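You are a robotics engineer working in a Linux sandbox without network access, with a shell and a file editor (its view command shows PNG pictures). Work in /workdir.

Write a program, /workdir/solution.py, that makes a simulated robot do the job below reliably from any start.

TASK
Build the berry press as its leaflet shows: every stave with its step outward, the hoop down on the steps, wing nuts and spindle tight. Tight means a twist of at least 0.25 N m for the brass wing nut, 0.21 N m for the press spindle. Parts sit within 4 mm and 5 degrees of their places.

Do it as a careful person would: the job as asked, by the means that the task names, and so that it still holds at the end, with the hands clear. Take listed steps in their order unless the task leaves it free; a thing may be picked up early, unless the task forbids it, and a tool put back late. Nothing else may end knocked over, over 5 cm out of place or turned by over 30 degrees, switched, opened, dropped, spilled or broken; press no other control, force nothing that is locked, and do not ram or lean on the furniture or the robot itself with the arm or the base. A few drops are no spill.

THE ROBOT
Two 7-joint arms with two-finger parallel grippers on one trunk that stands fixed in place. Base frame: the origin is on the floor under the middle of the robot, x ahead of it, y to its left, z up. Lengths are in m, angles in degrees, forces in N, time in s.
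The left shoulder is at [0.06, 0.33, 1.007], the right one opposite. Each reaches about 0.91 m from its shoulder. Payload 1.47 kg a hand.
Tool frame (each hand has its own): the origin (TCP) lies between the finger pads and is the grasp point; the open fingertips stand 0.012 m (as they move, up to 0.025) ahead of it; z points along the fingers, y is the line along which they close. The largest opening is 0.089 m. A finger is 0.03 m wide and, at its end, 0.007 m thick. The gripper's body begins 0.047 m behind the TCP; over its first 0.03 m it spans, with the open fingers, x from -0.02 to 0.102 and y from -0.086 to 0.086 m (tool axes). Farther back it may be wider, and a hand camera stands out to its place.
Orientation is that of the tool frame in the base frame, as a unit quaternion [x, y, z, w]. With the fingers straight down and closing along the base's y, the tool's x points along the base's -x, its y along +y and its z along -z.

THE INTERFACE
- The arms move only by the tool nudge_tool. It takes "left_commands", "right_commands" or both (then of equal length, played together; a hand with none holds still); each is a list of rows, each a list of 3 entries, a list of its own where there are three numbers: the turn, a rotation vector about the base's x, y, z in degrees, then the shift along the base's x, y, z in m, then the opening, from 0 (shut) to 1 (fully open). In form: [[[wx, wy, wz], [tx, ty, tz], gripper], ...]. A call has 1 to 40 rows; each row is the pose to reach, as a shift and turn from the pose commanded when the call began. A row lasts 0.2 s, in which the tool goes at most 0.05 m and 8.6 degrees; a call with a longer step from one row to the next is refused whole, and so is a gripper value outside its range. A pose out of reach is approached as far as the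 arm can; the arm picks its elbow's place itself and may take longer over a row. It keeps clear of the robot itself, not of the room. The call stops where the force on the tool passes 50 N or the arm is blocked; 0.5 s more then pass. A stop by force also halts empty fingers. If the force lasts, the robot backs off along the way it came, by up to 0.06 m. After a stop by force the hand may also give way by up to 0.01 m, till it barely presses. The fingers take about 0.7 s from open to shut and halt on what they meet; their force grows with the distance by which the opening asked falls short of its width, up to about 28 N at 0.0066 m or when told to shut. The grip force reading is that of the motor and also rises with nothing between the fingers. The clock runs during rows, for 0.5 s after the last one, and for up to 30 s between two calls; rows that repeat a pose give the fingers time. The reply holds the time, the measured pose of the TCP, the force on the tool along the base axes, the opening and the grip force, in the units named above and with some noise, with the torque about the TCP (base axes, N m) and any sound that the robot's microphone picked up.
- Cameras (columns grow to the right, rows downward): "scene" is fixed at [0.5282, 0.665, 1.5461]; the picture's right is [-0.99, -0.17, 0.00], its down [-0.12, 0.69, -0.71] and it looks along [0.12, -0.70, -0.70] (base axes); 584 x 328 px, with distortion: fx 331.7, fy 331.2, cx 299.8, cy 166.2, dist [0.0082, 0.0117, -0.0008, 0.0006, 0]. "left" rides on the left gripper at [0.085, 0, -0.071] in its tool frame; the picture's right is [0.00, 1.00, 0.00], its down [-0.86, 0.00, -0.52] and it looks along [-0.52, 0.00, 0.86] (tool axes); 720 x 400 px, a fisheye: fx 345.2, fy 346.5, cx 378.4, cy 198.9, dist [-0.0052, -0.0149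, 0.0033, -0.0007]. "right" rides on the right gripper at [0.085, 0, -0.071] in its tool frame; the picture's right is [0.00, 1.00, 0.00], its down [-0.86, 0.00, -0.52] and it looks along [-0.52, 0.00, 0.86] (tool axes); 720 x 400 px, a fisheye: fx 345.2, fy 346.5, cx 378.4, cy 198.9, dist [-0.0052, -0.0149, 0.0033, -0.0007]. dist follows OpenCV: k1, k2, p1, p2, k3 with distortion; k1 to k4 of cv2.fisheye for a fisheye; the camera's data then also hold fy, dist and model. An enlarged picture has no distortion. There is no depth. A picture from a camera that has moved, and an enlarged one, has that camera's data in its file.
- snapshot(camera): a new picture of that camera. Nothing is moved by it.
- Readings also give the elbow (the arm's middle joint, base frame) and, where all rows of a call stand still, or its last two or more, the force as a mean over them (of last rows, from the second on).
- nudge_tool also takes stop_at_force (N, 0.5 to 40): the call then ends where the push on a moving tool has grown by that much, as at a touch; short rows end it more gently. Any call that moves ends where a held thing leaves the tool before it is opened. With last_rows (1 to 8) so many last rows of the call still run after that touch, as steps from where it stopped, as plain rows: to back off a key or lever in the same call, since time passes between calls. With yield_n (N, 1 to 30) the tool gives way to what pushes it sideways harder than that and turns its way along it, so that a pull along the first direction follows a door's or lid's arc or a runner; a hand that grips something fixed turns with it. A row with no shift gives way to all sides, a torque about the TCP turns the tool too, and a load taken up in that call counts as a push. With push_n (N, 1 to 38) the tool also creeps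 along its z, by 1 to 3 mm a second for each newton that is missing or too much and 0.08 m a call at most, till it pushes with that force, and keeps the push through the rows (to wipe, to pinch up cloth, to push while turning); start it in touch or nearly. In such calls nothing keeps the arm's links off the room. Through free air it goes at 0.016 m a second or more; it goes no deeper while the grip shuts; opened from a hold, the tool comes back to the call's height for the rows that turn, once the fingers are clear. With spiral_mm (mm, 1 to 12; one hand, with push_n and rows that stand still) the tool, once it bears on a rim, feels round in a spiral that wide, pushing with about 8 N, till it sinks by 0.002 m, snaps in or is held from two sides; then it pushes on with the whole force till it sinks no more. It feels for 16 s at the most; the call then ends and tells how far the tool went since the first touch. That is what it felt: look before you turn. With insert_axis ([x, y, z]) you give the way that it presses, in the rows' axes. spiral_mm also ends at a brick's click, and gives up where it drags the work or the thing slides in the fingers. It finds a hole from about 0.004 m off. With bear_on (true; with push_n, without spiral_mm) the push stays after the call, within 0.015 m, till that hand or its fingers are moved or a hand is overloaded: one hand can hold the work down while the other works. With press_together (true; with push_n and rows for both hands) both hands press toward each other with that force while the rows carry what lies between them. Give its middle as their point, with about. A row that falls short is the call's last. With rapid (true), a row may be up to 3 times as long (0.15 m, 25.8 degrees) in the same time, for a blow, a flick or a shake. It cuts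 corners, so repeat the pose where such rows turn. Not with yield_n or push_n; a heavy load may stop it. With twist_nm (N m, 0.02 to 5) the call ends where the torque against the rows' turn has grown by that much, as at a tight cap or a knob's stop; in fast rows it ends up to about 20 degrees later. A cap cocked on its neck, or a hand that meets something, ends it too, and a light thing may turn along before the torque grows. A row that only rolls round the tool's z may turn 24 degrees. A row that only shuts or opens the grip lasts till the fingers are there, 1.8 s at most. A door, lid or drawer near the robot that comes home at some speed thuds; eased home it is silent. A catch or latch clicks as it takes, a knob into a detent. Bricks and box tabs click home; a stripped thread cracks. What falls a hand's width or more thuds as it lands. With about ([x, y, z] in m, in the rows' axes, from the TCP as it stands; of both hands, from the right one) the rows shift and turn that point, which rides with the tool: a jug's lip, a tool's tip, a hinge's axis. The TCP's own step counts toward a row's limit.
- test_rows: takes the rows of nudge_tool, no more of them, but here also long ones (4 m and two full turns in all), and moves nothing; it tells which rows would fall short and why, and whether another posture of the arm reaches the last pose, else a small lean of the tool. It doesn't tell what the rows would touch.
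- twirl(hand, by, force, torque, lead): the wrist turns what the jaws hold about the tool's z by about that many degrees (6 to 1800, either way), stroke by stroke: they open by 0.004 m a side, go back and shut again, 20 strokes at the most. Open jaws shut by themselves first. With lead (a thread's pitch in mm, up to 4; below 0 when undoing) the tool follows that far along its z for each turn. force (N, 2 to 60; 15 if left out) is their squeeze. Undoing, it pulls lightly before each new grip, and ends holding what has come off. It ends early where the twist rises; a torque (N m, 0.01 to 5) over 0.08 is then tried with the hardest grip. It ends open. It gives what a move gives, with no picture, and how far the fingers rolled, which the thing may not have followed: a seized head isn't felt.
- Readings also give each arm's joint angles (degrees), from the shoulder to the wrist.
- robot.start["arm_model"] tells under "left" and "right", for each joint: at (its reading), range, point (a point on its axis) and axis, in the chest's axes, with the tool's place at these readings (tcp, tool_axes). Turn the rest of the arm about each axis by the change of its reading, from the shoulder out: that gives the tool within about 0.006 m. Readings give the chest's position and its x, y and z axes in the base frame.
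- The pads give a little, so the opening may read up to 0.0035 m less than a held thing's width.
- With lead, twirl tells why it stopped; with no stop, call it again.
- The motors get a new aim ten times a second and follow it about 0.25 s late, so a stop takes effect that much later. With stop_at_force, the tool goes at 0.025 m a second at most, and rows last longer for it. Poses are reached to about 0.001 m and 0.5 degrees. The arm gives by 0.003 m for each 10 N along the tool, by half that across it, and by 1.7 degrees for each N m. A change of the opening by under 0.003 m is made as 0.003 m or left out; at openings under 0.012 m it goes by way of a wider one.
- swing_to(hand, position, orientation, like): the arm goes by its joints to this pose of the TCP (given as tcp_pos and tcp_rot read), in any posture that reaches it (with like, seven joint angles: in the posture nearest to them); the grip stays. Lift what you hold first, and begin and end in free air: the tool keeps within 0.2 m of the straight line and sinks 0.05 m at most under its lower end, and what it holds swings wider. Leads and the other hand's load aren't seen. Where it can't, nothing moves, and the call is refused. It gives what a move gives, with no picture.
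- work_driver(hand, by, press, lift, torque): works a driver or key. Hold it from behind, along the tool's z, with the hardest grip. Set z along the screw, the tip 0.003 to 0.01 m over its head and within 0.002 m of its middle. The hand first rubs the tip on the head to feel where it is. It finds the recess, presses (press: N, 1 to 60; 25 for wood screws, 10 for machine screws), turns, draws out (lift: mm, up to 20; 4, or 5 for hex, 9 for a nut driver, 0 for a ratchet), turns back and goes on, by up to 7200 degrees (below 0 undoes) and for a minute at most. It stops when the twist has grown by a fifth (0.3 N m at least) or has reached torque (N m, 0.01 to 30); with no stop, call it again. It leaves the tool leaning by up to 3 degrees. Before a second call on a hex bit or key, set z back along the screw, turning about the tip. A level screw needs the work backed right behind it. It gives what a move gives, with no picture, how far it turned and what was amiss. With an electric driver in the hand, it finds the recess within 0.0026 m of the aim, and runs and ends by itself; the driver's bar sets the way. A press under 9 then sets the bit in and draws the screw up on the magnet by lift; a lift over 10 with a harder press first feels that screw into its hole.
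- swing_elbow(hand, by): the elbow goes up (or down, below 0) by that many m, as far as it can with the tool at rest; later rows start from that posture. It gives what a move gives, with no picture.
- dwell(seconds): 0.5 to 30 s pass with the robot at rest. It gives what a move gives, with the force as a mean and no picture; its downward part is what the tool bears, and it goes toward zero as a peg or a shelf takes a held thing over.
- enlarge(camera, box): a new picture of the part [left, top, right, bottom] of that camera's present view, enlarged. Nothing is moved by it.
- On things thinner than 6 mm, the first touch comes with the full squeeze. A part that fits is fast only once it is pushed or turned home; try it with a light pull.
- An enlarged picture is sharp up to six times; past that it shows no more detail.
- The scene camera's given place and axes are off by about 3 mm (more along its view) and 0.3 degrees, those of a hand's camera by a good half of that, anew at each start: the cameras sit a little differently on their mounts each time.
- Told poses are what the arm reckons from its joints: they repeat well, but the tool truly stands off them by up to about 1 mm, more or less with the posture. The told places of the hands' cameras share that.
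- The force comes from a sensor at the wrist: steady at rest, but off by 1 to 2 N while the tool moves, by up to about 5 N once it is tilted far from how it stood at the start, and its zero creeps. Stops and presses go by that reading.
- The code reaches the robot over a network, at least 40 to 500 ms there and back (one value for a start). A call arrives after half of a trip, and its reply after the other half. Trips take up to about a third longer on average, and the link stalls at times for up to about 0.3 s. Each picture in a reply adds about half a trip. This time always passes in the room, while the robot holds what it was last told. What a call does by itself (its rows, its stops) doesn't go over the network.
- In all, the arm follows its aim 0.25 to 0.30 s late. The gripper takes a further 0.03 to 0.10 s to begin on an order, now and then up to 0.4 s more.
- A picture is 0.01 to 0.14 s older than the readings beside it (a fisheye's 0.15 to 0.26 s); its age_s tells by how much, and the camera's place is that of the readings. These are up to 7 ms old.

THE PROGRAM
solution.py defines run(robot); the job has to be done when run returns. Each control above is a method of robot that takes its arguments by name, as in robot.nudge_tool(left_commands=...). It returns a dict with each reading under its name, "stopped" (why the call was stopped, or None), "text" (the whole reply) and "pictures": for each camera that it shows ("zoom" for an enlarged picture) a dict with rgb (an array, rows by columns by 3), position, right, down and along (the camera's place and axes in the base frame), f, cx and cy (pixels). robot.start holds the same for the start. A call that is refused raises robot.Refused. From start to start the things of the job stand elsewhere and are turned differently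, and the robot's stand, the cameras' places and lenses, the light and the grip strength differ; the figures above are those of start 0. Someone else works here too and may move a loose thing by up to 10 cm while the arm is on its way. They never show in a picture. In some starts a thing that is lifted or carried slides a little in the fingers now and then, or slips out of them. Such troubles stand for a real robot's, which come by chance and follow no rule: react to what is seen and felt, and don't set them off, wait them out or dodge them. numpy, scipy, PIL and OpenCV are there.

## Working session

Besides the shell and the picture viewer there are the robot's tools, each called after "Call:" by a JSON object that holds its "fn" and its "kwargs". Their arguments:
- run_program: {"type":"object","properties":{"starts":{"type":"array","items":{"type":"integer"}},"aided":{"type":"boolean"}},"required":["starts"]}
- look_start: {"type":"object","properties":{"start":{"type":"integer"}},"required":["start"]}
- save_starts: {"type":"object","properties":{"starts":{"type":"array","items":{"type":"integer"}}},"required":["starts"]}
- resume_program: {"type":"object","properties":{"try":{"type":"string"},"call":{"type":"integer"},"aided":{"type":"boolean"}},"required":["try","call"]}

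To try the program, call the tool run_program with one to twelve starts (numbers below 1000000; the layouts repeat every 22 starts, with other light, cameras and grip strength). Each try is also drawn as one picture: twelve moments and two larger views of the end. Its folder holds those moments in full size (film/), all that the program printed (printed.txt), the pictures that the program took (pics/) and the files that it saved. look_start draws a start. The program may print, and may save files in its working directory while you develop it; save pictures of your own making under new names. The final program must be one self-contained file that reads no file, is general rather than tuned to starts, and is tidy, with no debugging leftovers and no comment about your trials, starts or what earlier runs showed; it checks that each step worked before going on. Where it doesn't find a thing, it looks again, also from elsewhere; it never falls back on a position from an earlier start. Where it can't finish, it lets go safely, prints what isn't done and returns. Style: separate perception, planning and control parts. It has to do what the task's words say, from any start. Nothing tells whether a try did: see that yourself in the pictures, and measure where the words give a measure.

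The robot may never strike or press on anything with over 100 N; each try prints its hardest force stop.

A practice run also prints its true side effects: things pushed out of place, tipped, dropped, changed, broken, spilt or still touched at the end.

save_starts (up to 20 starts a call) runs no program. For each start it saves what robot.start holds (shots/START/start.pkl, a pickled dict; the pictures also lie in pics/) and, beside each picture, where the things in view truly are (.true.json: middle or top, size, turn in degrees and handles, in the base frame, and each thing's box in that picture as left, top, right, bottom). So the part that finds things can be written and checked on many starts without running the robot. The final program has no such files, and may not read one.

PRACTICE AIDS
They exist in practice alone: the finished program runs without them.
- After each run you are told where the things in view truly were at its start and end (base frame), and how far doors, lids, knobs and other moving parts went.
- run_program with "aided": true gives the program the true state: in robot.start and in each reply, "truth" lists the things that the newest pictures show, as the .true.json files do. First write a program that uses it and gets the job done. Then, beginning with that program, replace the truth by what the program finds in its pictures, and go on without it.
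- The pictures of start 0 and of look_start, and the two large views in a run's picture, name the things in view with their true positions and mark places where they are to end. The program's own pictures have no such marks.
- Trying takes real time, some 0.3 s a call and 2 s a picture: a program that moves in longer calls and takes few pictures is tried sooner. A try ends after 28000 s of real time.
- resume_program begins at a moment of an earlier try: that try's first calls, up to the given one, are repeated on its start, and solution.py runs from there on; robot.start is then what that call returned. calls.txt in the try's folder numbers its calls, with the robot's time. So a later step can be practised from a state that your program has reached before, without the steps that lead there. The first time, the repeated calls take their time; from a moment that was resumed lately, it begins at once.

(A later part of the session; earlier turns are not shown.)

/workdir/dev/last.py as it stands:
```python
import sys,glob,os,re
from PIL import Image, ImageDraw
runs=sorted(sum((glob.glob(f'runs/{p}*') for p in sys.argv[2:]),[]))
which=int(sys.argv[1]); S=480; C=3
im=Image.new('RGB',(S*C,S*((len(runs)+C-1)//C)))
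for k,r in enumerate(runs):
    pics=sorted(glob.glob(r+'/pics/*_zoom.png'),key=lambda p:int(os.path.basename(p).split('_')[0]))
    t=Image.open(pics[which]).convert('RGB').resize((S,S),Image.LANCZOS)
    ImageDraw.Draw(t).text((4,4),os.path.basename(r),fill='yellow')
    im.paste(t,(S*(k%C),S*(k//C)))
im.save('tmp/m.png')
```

View /workdir/tmp/m.png

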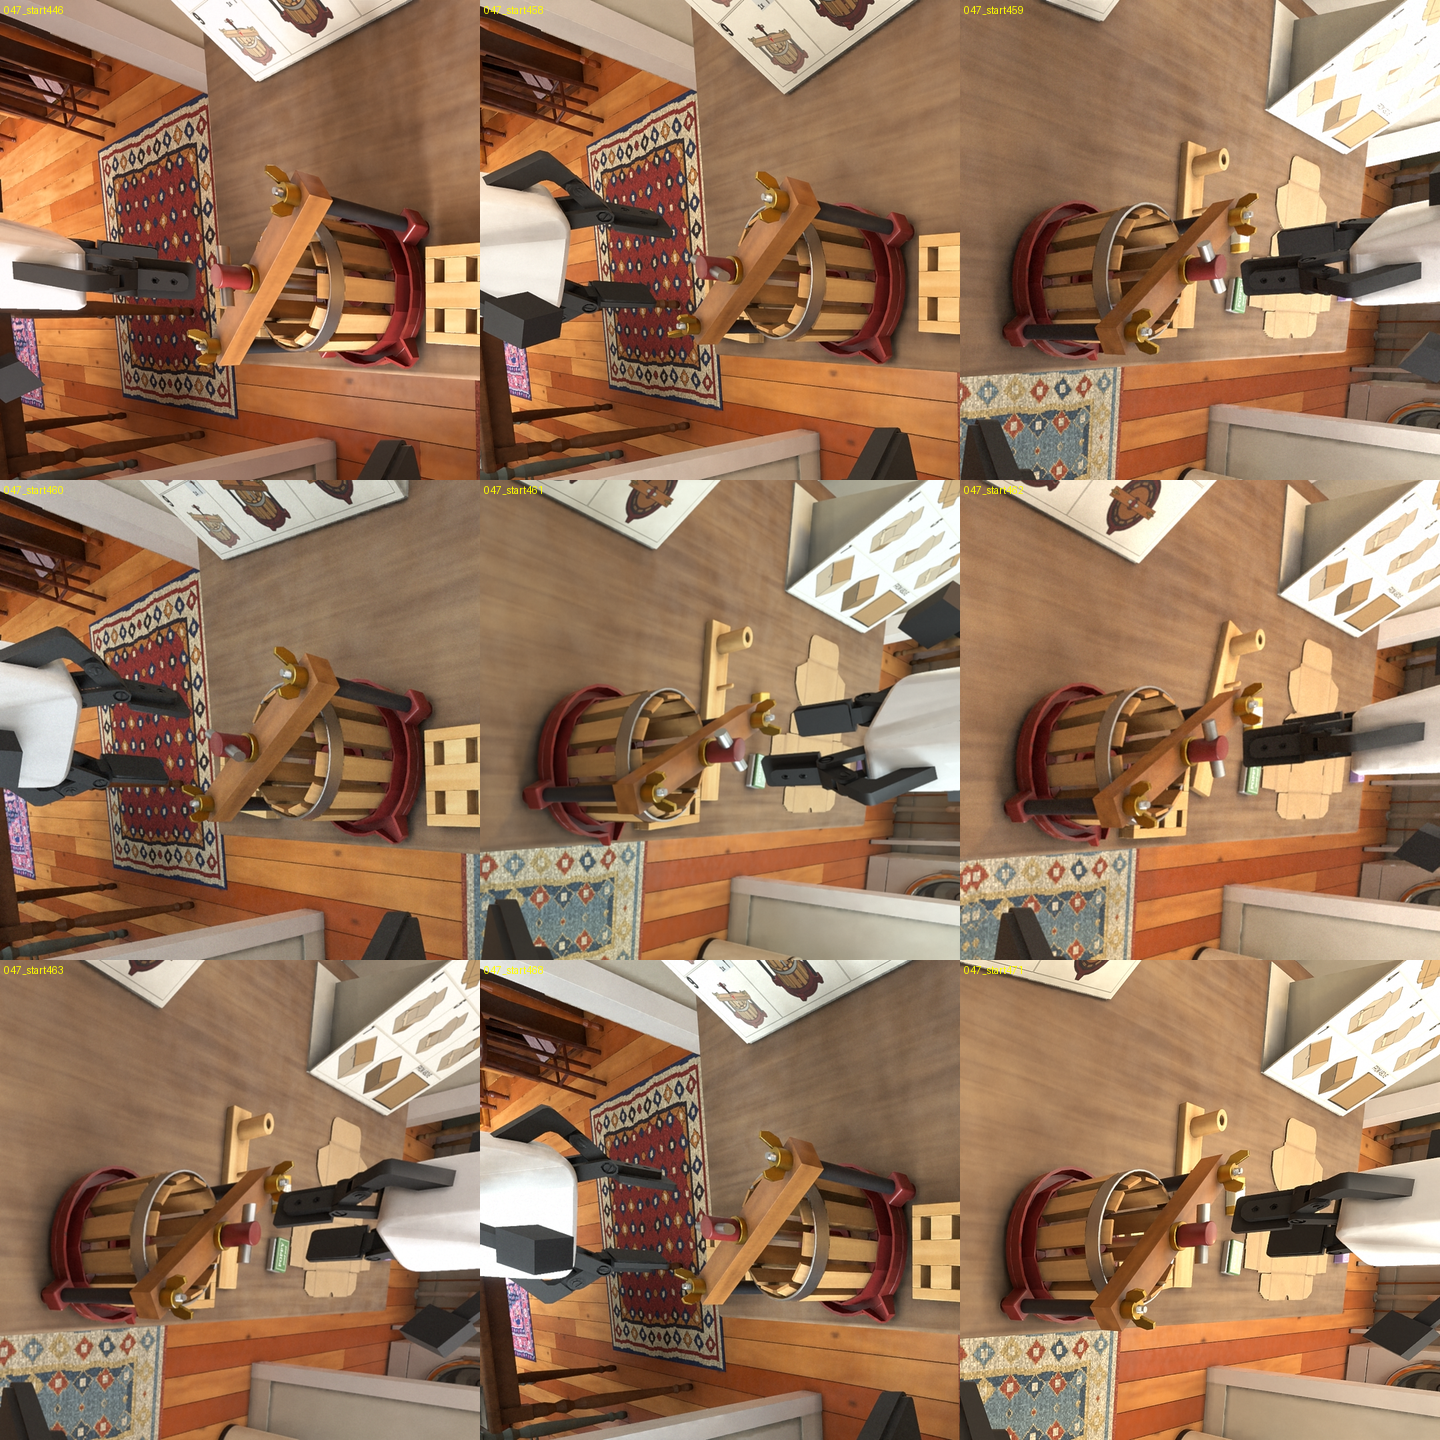

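Call:
{"fn": "run_program", "kwargs": {"starts": [475,476,477,478,479,492,486,487,494]}}

```text
start 475: the program ran to its end; ended at 1256 s after 568 calls; force stops 0; side effects: none; picture: runs/048_start475/film.png
truly, at the start (base frame, m): berry press pan middle [0.766, 0.088, 0.825], turned -89.0 degrees; oak stave middle [0.574, 0.384, 0.8], turned -15.0 degrees; oak stave middle [0.561, 0.338, 0.8], turned -15.0 degrees; oak stave middle [0.549, 0.291, 0.8], turned -15.0 degrees; oak stave middle [0.628, 0.369, 0.8], turned -15.0 degrees; oak stave middle [0.615, 0.323, 0.8], turned -15.0 degrees; oak stave middle [0.603, 0.276, 0.8], turned -15.0 degrees; oak stave middle [0.561, -0.114, 0.8], turned -179.0 degrees; oak stave middle [0.561, -0.162, 0.8], turned -179.0 degrees; oak stave middle [0.562, -0.21, 0.8], turned -179.0 degrees; oak stave middle [0.617, -0.113, 0.8], turned -179.0 degrees; oak stave middle [0.617, -0.161, 0.8], turned -179.0 degrees; oak stave middle [0.618, -0.209, 0.8], turned -179.0 degrees; steel hoop middle [0.757, 0.366, 0.748], turned 95.0 degrees; round pressing plate middle [0.751, -0.152, 0.766], turned 12.0 degrees; oak cross beam middle [0.607, 0.083, 0.754], turned -87.0 degrees
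truly, at the end (base frame, m): berry press pan middle [0.602, 0.022, 0.825], turned -63.0 degrees; oak stave middle [0.678, 0.04, 0.808], turned -78.0 degrees; oak stave middle [0.564, 0.077, 0.808], turned 42.0 degrees; oak stave middle [0.632, 0.092, 0.808], turned -18.0 degrees; oak stave middle [0.545, 0.047, 0.808], turned 72.0 degrees; oak stave middle [0.596, 0.094, 0.808], turned 12.0 degrees; oak stave middle [0.662, 0.073, 0.808], turned -48.0 degrees; oak stave middle [0.676, 0.005, 0.808], turned -108.0 degrees; oak stave middle [0.625, -0.042, 0.808], turned -168.0 degrees; oak stave middle [0.56, -0.021, 0.808], turned 132.0 degrees; oak stave middle [0.543, 0.011, 0.808], turned 102.0 degrees; oak stave middle [0.657, -0.025, 0.808], turned -137.0 degrees; oak stave middle [0.59, -0.04, 0.808], turned 162.0 degrees; steel hoop middle [0.61, 0.027, 0.847], turned 88.0 degrees; round pressing plate middle [0.611, 0.025, 0.782], turned -79.0 degrees; oak cross beam middle [0.611, 0.025, 0.884], turned -63.0 degrees
Setback: the stave slipped out of the fingers.
Setback: the spindle needs another grasp.
The berry press is built.

start 476: the program ran to its end; ended at 1285 s after 546 calls; force stops 0; side effects: none; picture: runs/048_start476/film.png
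truly, at the start (base frame, m): berry press pan middle [0.73, 0.0, 0.825], turned -90.0 degrees; oak stave middle [0.571, 0.338, 0.8], turned 0.0 degrees; oak stave middle [0.571, 0.29, 0.8], turned 0.0 degrees; oak stave middle [0.57, 0.242, 0.8], turned 0.0 degrees; oak stave middle [0.627, 0.337, 0.8], turned 0.0 degrees; oak stave middle [0.627, 0.289, 0.8], turned 0.0 degrees; oak stave middle [0.626, 0.242, 0.8], turned 0.0 degrees; oak stave middle [0.586, -0.185, 0.8], turned -172.0 degrees; oak stave middle [0.593, -0.232, 0.8], turned -172.0 degrees; oak stave middle [0.599, -0.28, 0.8], turned -172.0 degrees; oak stave middle [0.642, -0.177, 0.8], turned -172.0 degrees; oak stave middle [0.648, -0.225, 0.8], turned -172.0 degrees; oak stave middle [0.655, -0.272, 0.8], turned -172.0 degrees; steel hoop middle [0.787, 0.247, 0.748], turned -154.0 degrees; round pressing plate middle [0.838, -0.252, 0.766], turned 175.0 degrees; oak cross beam middle [0.567, 0.03, 0.754], turned -86.0 degrees
truly, at the end (base frame, m): berry press pan middle [0.589, 0.002, 0.825], turned -57.0 degrees; oak stave middle [0.663, 0.029, 0.808], turned -72.0 degrees; oak stave middle [0.53, 0.022, 0.808], turned 78.0 degrees; oak stave middle [0.612, 0.075, 0.808], turned -12.0 degrees; oak stave middle [0.546, 0.054, 0.808], turned 48.0 degrees; oak stave middle [0.576, 0.074, 0.808], turned 18.0 degrees; oak stave middle [0.644, 0.059, 0.808], turned -43.0 degrees; oak stave middle [0.665, -0.007, 0.808], turned -103.0 degrees; oak stave middle [0.619, -0.058, 0.808], turned -162.0 degrees; oak stave middle [0.551, -0.043, 0.808], turned 138.0 degrees; oak stave middle [0.531, -0.013, 0.808], turned 108.0 degrees; oak stave middle [0.648, -0.039, 0.808], turned -132.0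 degrees; oak stave middle [0.583, -0.06, 0.808], turned 168.0 degrees; steel hoop middle [0.597, 0.009, 0.847], turned 148.0 degrees; round pressing plate middle [0.598, 0.008, 0.782], turned -122.0 degrees; oak cross beam middle [0.597, 0.008, 0.884], turned -58.0 degrees
The berry press is built.

start 477: the program ran to its end; ended at 1318 s after 565 calls; force stops 0; side effects: none; picture: runs/048_start477/film.png
truly, at the start (base frame, m): berry press pan middle [0.73, 0.0, 0.825], turned -90.0 degrees; oak stave middle [0.562, 0.283, 0.8], turned 0.0 degrees; oak stave middle [0.562, 0.235, 0.8], turned 0.0 degrees; oak stave middle [0.562, 0.187, 0.8], turned 0.0 degrees; oak stave middle [0.618, 0.283, 0.8], turned 0.0 degrees; oak stave middle [0.618, 0.235, 0.8], turned 0.0 degrees; oak stave middle [0.618, 0.187, 0.8], turned 0.0 degrees; oak stave middle [0.562, -0.187, 0.8], turned -180.0 degrees; oak stave middle [0.562, -0.235, 0.8], turned -180.0 degrees; oak stave middle [0.562, -0.283, 0.8], turned -180.0 degrees; oak stave middle [0.618, -0.187, 0.8], turned -180.0 degrees; oak stave middle [0.618, -0.235, 0.8], turned -180.0 degrees; oak stave middle [0.618, -0.283, 0.8], turned -180.0 degrees; steel hoop middle [0.765, 0.245, 0.748], turned -90.0 degrees; round pressing plate middle [0.795, -0.225, 0.766], turned 137.0 degrees; oak cross beam middle [0.56, 0.0, 0.754], turned -90.0 degrees
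truly, at the end (base frame, m): berry press pan middle [0.6, -0.062, 0.825], turned -50.0 degrees; oak stave middle [0.671, -0.026, 0.808], turned -65.0 degrees; oak stave middle [0.579, 0.007, 0.808], turned 25.0 degrees; oak stave middle [0.614, 0.013, 0.808], turned -5.0 degrees; oak stave middle [0.551, -0.016, 0.808], turned 55.0 degrees; oak stave middle [0.539, -0.05, 0.808], turned 85.0 degrees; oak stave middle [0.648, 0.001, 0.808], turned -35.0 degrees; oak stave middle [0.677, -0.061, 0.808], turned -95.0 degrees; oak stave middle [0.637, -0.118, 0.808], turned -155.0 degrees; oak stave middle [0.568, -0.112, 0.808], turned 145.0 degrees; oak stave middle [0.545, -0.085, 0.808], turned 115.0 degrees; oak stave middle [0.665, -0.095, 0.808], turned -125.0 degrees; oak stave middle [0.601, -0.124, 0.808], turned 175.0 degrees; steel hoop middle [0.609, -0.056, 0.847], turned -111.0 degrees; round pressing plate middle [0.608, -0.055, 0.782], turned -178.0 degrees; oak cross beam middle [0.608, -0.056, 0.884], turned -50.0 degrees
The berry press is built.

start 478: the program ran to its end; ended at 1502 s after 659 calls; force stops 0; side effects: none; picture: runs/048_start478/film.png
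truly, at the start (base frame, m): berry press pan middle [0.752, -0.051, 0.825], turned 8.0 degrees; oak stave middle [0.562, 0.239, 0.8], turned -5.0 degrees; oak stave middle [0.558, 0.192, 0.8], turned -5.0 degrees; oak stave middle [0.553, 0.144, 0.8], turned -5.0 degrees; oak stave middle [0.618, 0.234, 0.8], turned -5.0 degrees; oak stave middle [0.614, 0.186, 0.8], turned -5.0 degrees; oak stave middle [0.609, 0.139, 0.8], turned -5.0 degrees; oak stave middle [0.558, -0.226, 0.8], turned -174.0 degrees; oak stave middle [0.563, -0.274, 0.8], turned -174.0 degrees; oak stave middle [0.569, -0.321, 0.8], turned -174.0 degrees; oak stave middle [0.613, -0.22, 0.8], turned -174.0 degrees; oak stave middle [0.619, -0.268, 0.8], turned -174.0 degrees; oak stave middle [0.624, -0.315, 0.8], turned -174.0 degrees; steel hoop middle [0.838, 0.233, 0.748], turned 173.0 degrees; round pressing plate middle [0.751, -0.266, 0.766], turned -84.0 degrees; oak cross beam middle [0.544, -0.047, 0.754], turned -91.0 degrees
truly, at the end (base frame, m): berry press pan middle [0.591, -0.082, 0.825], turned -45.0 degrees; oak stave middle [0.667, -0.076, 0.808], turned -90.0 degrees; oak stave middle [0.538, -0.041, 0.808], turned 60.0 degrees; oak stave middle [0.598, -0.007, 0.808], turned 0.0 degrees; oak stave middle [0.658, -0.042, 0.808], turned -60.0 degrees; oak stave middle [0.563, -0.016, 0.808], turned 29.0 degrees; oak stave middle [0.633, -0.016, 0.808], turned -30.0 degrees; oak stave middle [0.528, -0.076, 0.808], turned 90.0 degrees; oak stave middle [0.632, -0.136, 0.808], turned -150.0 degrees; oak stave middle [0.563, -0.136, 0.808], turned 150.0 degrees; oak stave middle [0.538, -0.11, 0.808], turned 120.0 degrees; oak stave middle [0.658, -0.111, 0.808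], turned -120.0 degrees; oak stave middle [0.598, -0.145, 0.808], turned 180.0 degrees; steel hoop middle [0.599, -0.077, 0.847], turned 159.0 degrees; round pressing plate middle [0.598, -0.076, 0.782], turned -63.0 degrees; oak cross beam middle [0.598, -0.076, 0.884], turned -45.0 degrees
Setback: stave 4 did not go in.
The berry press is built.

start 479: the program ran to its end; ended at 1264 s after 561 calls; force stops 0; side effects: none; picture: runs/048_start479/film.png
truly, at the start (base frame, m): berry press pan middle [0.744, 0.105, 0.825], turned -99.0 degrees; oak stave middle [0.598, 0.405, 0.8], turned -2.0 degrees; oak stave middle [0.597, 0.357, 0.8], turned -2.0 degrees; oak stave middle [0.595, 0.309, 0.8], turned -2.0 degrees; oak stave middle [0.654, 0.404, 0.8], turned -2.0 degrees; oak stave middle [0.653, 0.356, 0.8], turned -2.0 degrees; oak stave middle [0.651, 0.308, 0.8], turned -2.0 degrees; oak stave middle [0.543, -0.082, 0.8], turned -179.0 degrees; oak stave middle [0.544, -0.13, 0.8], turned -179.0 degrees; oak stave middle [0.545, -0.178, 0.8], turned -179.0 degrees; oak stave middle [0.599, -0.08, 0.8], turned -179.0 degrees; oak stave middle [0.6, -0.128, 0.8], turned -179.0 degrees; oak stave middle [0.601, -0.176, 0.8], turned -179.0 degrees; steel hoop middle [0.892, 0.354, 0.748], turned 97.0 degrees; round pressing plate middle [0.773, -0.124, 0.766], turned 98.0 degrees; oak cross beam middle [0.576, 0.116, 0.754], turned -87.0 degrees
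truly, at the end (base frame, m): berry press pan middle [0.595, 0.057, 0.825], turned -59.0 degrees; oak stave middle [0.536, 0.079, 0.808], turned 76.0 degrees; oak stave middle [0.584, 0.128, 0.808], turned 16.0 degrees; oak stave middle [0.652, 0.111, 0.808], turned -45.0 degrees; oak stave middle [0.67, 0.08, 0.808], turned -75.0 degrees; oak stave middle [0.553, 0.11, 0.808], turned 46.0 degrees; oak stave middle [0.62, 0.128, 0.808], turned -14.0 degrees; oak stave middle [0.67, 0.044, 0.808], turned -104.0 degrees; oak stave middle [0.621, -0.005, 0.808], turned -164.0 degrees; oak stave middle [0.554, 0.012, 0.808], turned 136.0 degrees; oak stave middle [0.536, 0.043, 0.808], turned 106.0 degrees; oak stave middle [0.652, 0.013, 0.808], turned -135.0 degrees; oak stave middle [0.586, -0.006, 0.808], turned 166.0 degrees; steel hoop middle [0.604, 0.062, 0.847], turned 2.0 degrees; round pressing plate middle [0.603, 0.06, 0.782], turned 104.0 degrees; oak cross beam middle [0.604, 0.061, 0.884], turned -59.0 degrees
The berry press is built.

start 492: the program ran to its end; ended at 1282 s after 543 calls; force stops 0; side effects: none; picture: runs/048_start492/film.png
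truly, at the start (base frame, m): berry press pan middle [0.737, 0.1, 0.825], turned -97.0 degrees; oak stave middle [0.55, 0.377, 0.8], turned 5.0 degrees; oak stave middle [0.554, 0.329, 0.8], turned 5.0 degrees; oak stave middle [0.558, 0.281, 0.8], turned 5.0 degrees; oak stave middle [0.606, 0.382, 0.8], turned 5.0 degrees; oak stave middle [0.61, 0.334, 0.8], turned 5.0 degrees; oak stave middle [0.614, 0.286, 0.8], turned 5.0 degrees; oak stave middle [0.545, -0.077, 0.8], turned 178.0 degrees; oak stave middle [0.543, -0.125, 0.8], turned 178.0 degrees; oak stave middle [0.541, -0.173, 0.8], turned 178.0 degrees; oak stave middle [0.6, -0.079, 0.8], turned 178.0 degrees; oak stave middle [0.599, -0.127, 0.8], turned 178.0 degrees; oak stave middle [0.597, -0.175, 0.8], turned 178.0 degrees; steel hoop middle [0.754, 0.349, 0.748], turned 166.0 degrees; round pressing plate middle [0.721, -0.141, 0.766], turned 20.0 degrees; oak cross beam middle [0.557, 0.091, 0.754], turned -79.0 degrees
truly, at the end (base frame, m): berry press pan middle [0.594, 0.05, 0.825], turned -59.0 degrees; oak stave middle [0.535, 0.071, 0.808], turned 76.0 degrees; oak stave middle [0.583, 0.122, 0.808], turned 16.0 degrees; oak stave middle [0.65, 0.105, 0.808], turned -44.0 degrees; oak stave middle [0.669, 0.075, 0.808], turned -74.0 degrees; oak stave middle [0.552, 0.103, 0.808], turned 46.0 degrees; oak stave middle [0.619, 0.123, 0.808], turned -14.0 degrees; oak stave middle [0.67, 0.039, 0.808], turned -104.0 degrees; oak stave middle [0.622, -0.011, 0.808], turned -164.0 degrees; oak stave middle [0.554, 0.006, 0.808], turned 136.0 degrees; oak stave middle [0.536, 0.036, 0.808], turned 106.0 degrees; oak stave middle [0.652, 0.008, 0.808], turned -134.0 degrees; oak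 stave middle [0.586, -0.012, 0.808], turned 166.0 degrees; steel hoop middle [0.602, 0.056, 0.847], turned 109.0 degrees; round pressing plate middle [0.603, 0.055, 0.782], turned 60.0 degrees; oak cross beam middle [0.603, 0.055, 0.884], turned -59.0 degrees
The berry press is built.

start 486: the program ran to its end; ended at 1529 s after 562 calls; force stops 0; side effects: none; picture: runs/048_start486/film.png
truly, at the start (base frame, m): berry press pan middle [0.736, 0.065, 0.825], turned -89.0 degrees; oak stave middle [0.591, 0.374, 0.8], turned -11.0 degrees; oak stave middle [0.581, 0.327, 0.8], turned -11.0 degrees; oak stave middle [0.572, 0.28, 0.8], turned -11.0 degrees; oak stave middle [0.646, 0.363, 0.8], turned -11.0 degrees; oak stave middle [0.636, 0.316, 0.8], turned -11.0 degrees; oak stave middle [0.627, 0.269, 0.8], turned -11.0 degrees; oak stave middle [0.562, -0.137, 0.8], turned -180.0 degrees; oak stave middle [0.562, -0.185, 0.8], turned -180.0 degrees; oak stave middle [0.562, -0.233, 0.8], turned -180.0 degrees; oak stave middle [0.618, -0.137, 0.8], turned -180.0 degrees; oak stave middle [0.618, -0.185, 0.8], turned -180.0 degrees; oak stave middle [0.618, -0.233, 0.8], turned -180.0 degrees; steel hoop middle [0.784, 0.323, 0.748], turned 77.0 degrees; round pressing plate middle [0.768, -0.144, 0.766], turned -93.0 degrees; oak cross beam middle [0.557, 0.086, 0.754], turned -76.0 degrees
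truly, at the end (base frame, m): berry press pan middle [0.593, 0.034, 0.825], turned -60.0 degrees; oak stave middle [0.668, 0.057, 0.808], turned -75.0 degrees; oak stave middle [0.552, 0.088, 0.808], turned 45.0 degrees; oak stave middle [0.619, 0.105, 0.808], turned -15.0 degrees; oak stave middle [0.534, 0.057, 0.808], turned 75.0 degrees; oak stave middle [0.583, 0.106, 0.808], turned 15.0 degrees; oak stave middle [0.65, 0.087, 0.808], turned -45.0 degrees; oak stave middle [0.668, 0.021, 0.808], turned -105.0 degrees; oak stave middle [0.619, -0.028, 0.808], turned -165.0 degrees; oak stave middle [0.552, -0.01, 0.808], turned 135.0 degrees; oak stave middle [0.534, 0.021, 0.808], turned 104.0 degrees; oak stave middle [0.65, -0.01, 0.808], turned -135.0 degrees; oak stave middle [0.583, -0.028, 0.808], turned 165.0 degrees; steel hoop middle [0.602, 0.039, 0.847], turned 74.0 degrees; round pressing plate middle [0.602, 0.039, 0.782], turned -98.0 degrees; oak cross beam middle [0.601, 0.039, 0.884], turned -60.0 degrees
Setback: the fingers did not get round the beam.
The berry press is built.

start 487: the program ran to its end; ended at 1406 s after 556 calls; force stops 0; side effects: none; picture: runs/048_start487/film.png
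truly, at the start (base frame, m): berry press pan middle [0.765, 0.054, 0.825], turned -94.0 degrees; oak stave middle [0.58, 0.371, 0.8], turned 11.0 degrees; oak stave middle [0.589, 0.324, 0.8], turned 11.0 degrees; oak stave middle [0.598, 0.277, 0.8], turned 11.0 degrees; oak stave middle [0.636, 0.381, 0.8], turned 11.0 degrees; oak stave middle [0.644, 0.334, 0.8], turned 11.0 degrees; oak stave middle [0.653, 0.287, 0.8], turned 11.0 degrees; oak stave middle [0.564, -0.124, 0.8], turned -176.0 degrees; oak stave middle [0.567, -0.172, 0.8], turned -176.0 degrees; oak stave middle [0.571, -0.219, 0.8], turned -176.0 degrees; oak stave middle [0.62, -0.12, 0.8], turned -176.0 degrees; oak stave middle [0.623, -0.168, 0.8], turned -176.0 degrees; oak stave middle [0.626, -0.216, 0.8], turned -176.0 degrees; steel hoop middle [0.784, 0.314, 0.748], turned -87.0 degrees; round pressing plate middle [0.833, -0.173, 0.766], turned 88.0 degrees; oak cross beam middle [0.547, 0.092, 0.754], turned -81.0 degrees
truly, at the end (base frame, m): berry press pan middle [0.597, 0.016, 0.825], turned -57.0 degrees; oak stave middle [0.554, 0.067, 0.808], turned 48.0 degrees; oak stave middle [0.584, 0.087, 0.808], turned 18.0 degrees; oak stave middle [0.651, 0.072, 0.808], turned -42.0 degrees; oak stave middle [0.671, 0.042, 0.808], turned -72.0 degrees; oak stave middle [0.537, 0.036, 0.808], turned 78.0 degrees; oak stave middle [0.62, 0.088, 0.808], turned -12.0 degrees; oak stave middle [0.672, 0.006, 0.808], turned -102.0 degrees; oak stave middle [0.626, -0.045, 0.808], turned -162.0 degrees; oak stave middle [0.558, -0.03, 0.808], turned 138.0 degrees; oak stave middle [0.539, 0.0, 0.808], turned 108.0 degrees; oak stave middle [0.656, -0.026, 0.808], turned -132.0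 degrees; oak stave middle [0.59, -0.047, 0.808], turned 168.0 degrees; steel hoop middle [0.605, 0.022, 0.847], turned -139.0 degrees; round pressing plate middle [0.604, 0.02, 0.782], turned 147.0 degrees; oak cross beam middle [0.605, 0.02, 0.884], turned -57.0 degrees
The berry press is built.

start 494: the program ran to its end; ended at 1314 s after 556 calls; force stops 0; side effects: none; picture: runs/048_start494/film.png
truly, at the start (base frame, m): berry press pan middle [0.691, -0.005, 0.825], turned -86.0 degrees; oak stave middle [0.533, 0.277, 0.8], turned 0.0 degrees; oak stave middle [0.533, 0.229, 0.8], turned 0.0 degrees; oak stave middle [0.533, 0.181, 0.8], turned 0.0 degrees; oak stave middle [0.589, 0.276, 0.8], turned 0.0 degrees; oak stave middle [0.589, 0.228, 0.8], turned 0.0 degrees; oak stave middle [0.589, 0.18, 0.8], turned 0.0 degrees; oak stave middle [0.54, -0.197, 0.8], turned 178.0 degrees; oak stave middle [0.539, -0.245, 0.8], turned 178.0 degrees; oak stave middle [0.537, -0.292, 0.8], turned 178.0 degrees; oak stave middle [0.596, -0.198, 0.8], turned 178.0 degrees; oak stave middle [0.595, -0.246, 0.8], turned 178.0 degrees; oak stave middle [0.593, -0.294, 0.8], turned 178.0 degrees; steel hoop middle [0.776, 0.261, 0.748], turned -1.0 degrees; round pressing plate middle [0.73, -0.223, 0.766], turned 175.0 degrees; oak cross beam middle [0.515, 0.001, 0.754], turned -89.0 degrees
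truly, at the end (base frame, m): berry press pan middle [0.591, -0.058, 0.825], turned -55.0 degrees; oak stave middle [0.664, -0.029, 0.808], turned -70.0 degrees; oak stave middle [0.53, -0.041, 0.808], turned 81.0 degrees; oak stave middle [0.611, 0.015, 0.808], turned -10.0 degrees; oak stave middle [0.546, -0.009, 0.808], turned 50.0 degrees; oak stave middle [0.575, 0.012, 0.808], turned 20.0 degrees; oak stave middle [0.643, 0.0, 0.808], turned -40.0 degrees; oak stave middle [0.667, -0.065, 0.808], turned -100.0 degrees; oak stave middle [0.623, -0.118, 0.808], turned -160.0 degrees; oak stave middle [0.554, -0.106, 0.808], turned 140.0 degrees; oak stave middle [0.533, -0.077, 0.808], turned 110.0 degrees; oak stave middle [0.652, -0.097, 0.808], turned -130.0 degrees; oak stave middle [0.587, -0.121, 0.808], turned 170.0 degrees; steel hoop middle [0.598, -0.052, 0.847], turned -43.0 degrees; round pressing plate middle [0.597, -0.053, 0.782], turned -174.0 degrees; oak cross beam middle [0.599, -0.054, 0.884], turned -55.0 degrees
The berry press is built.
```

```bash
cd /workdir && OMP_NUM_THREADS=1 python dev/last.py -1 048; for d in runs/048_*; do echo $d; cat $d/printed.txt; done; ls runs/048_start475; tail -25 runs/048_start475/calls.txt | cut -c1-220
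```

```text
runs/048_start475
Setback: the stave slipped out of the fingers.
Setback: the spindle needs another grasp.
The berry press is built.
runs/048_start476
The berry press is built.
runs/048_start477
The berry press is built.
runs/048_start478
Setback: stave 4 did not go in.
The berry press is built.
runs/048_start479
The berry press is built.
runs/048_start486
Setback: the fingers did not get round the beam.
The berry press is built.
runs/048_start487
The berry press is built.
runs/048_start492
The berry press is built.
runs/048_start494
The berry press is built.
calls.txt
film
film.png
pics
printed.txt
solution.py
544 1204.5 s nudge_tool
545 1208.5 s nudge_tool
546 1209.5 s nudge_tool
547 1210.9 s nudge_tool
548 1215.6 s nudge_tool
549 1217.5 s nudge_tool
550 1221.6 s nudge_tool
551 1222.6 s nudge_tool
552 1224.0 s nudge_tool
553 1230.7 s nudge_tool
554 1232.9 s nudge_tool
555 1236.9 s nudge_tool
556 1237.9 s nudge_tool
557 1239.5 s nudge_tool
558 1242.4 s nudge_tool
559 1243.2 s nudge_tool
560 1244.0 s nudge_tool
561 1244.8 s nudge_tool
562 1245.6 s nudge_tool
563 1246.4 s nudge_tool
564 1248.2 s nudge_tool
565 1249.8 s nudge_tool
566 1249.9 s enlarge
567 1250.0 s enlarge
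568 1255.7 s nudge_tool
```

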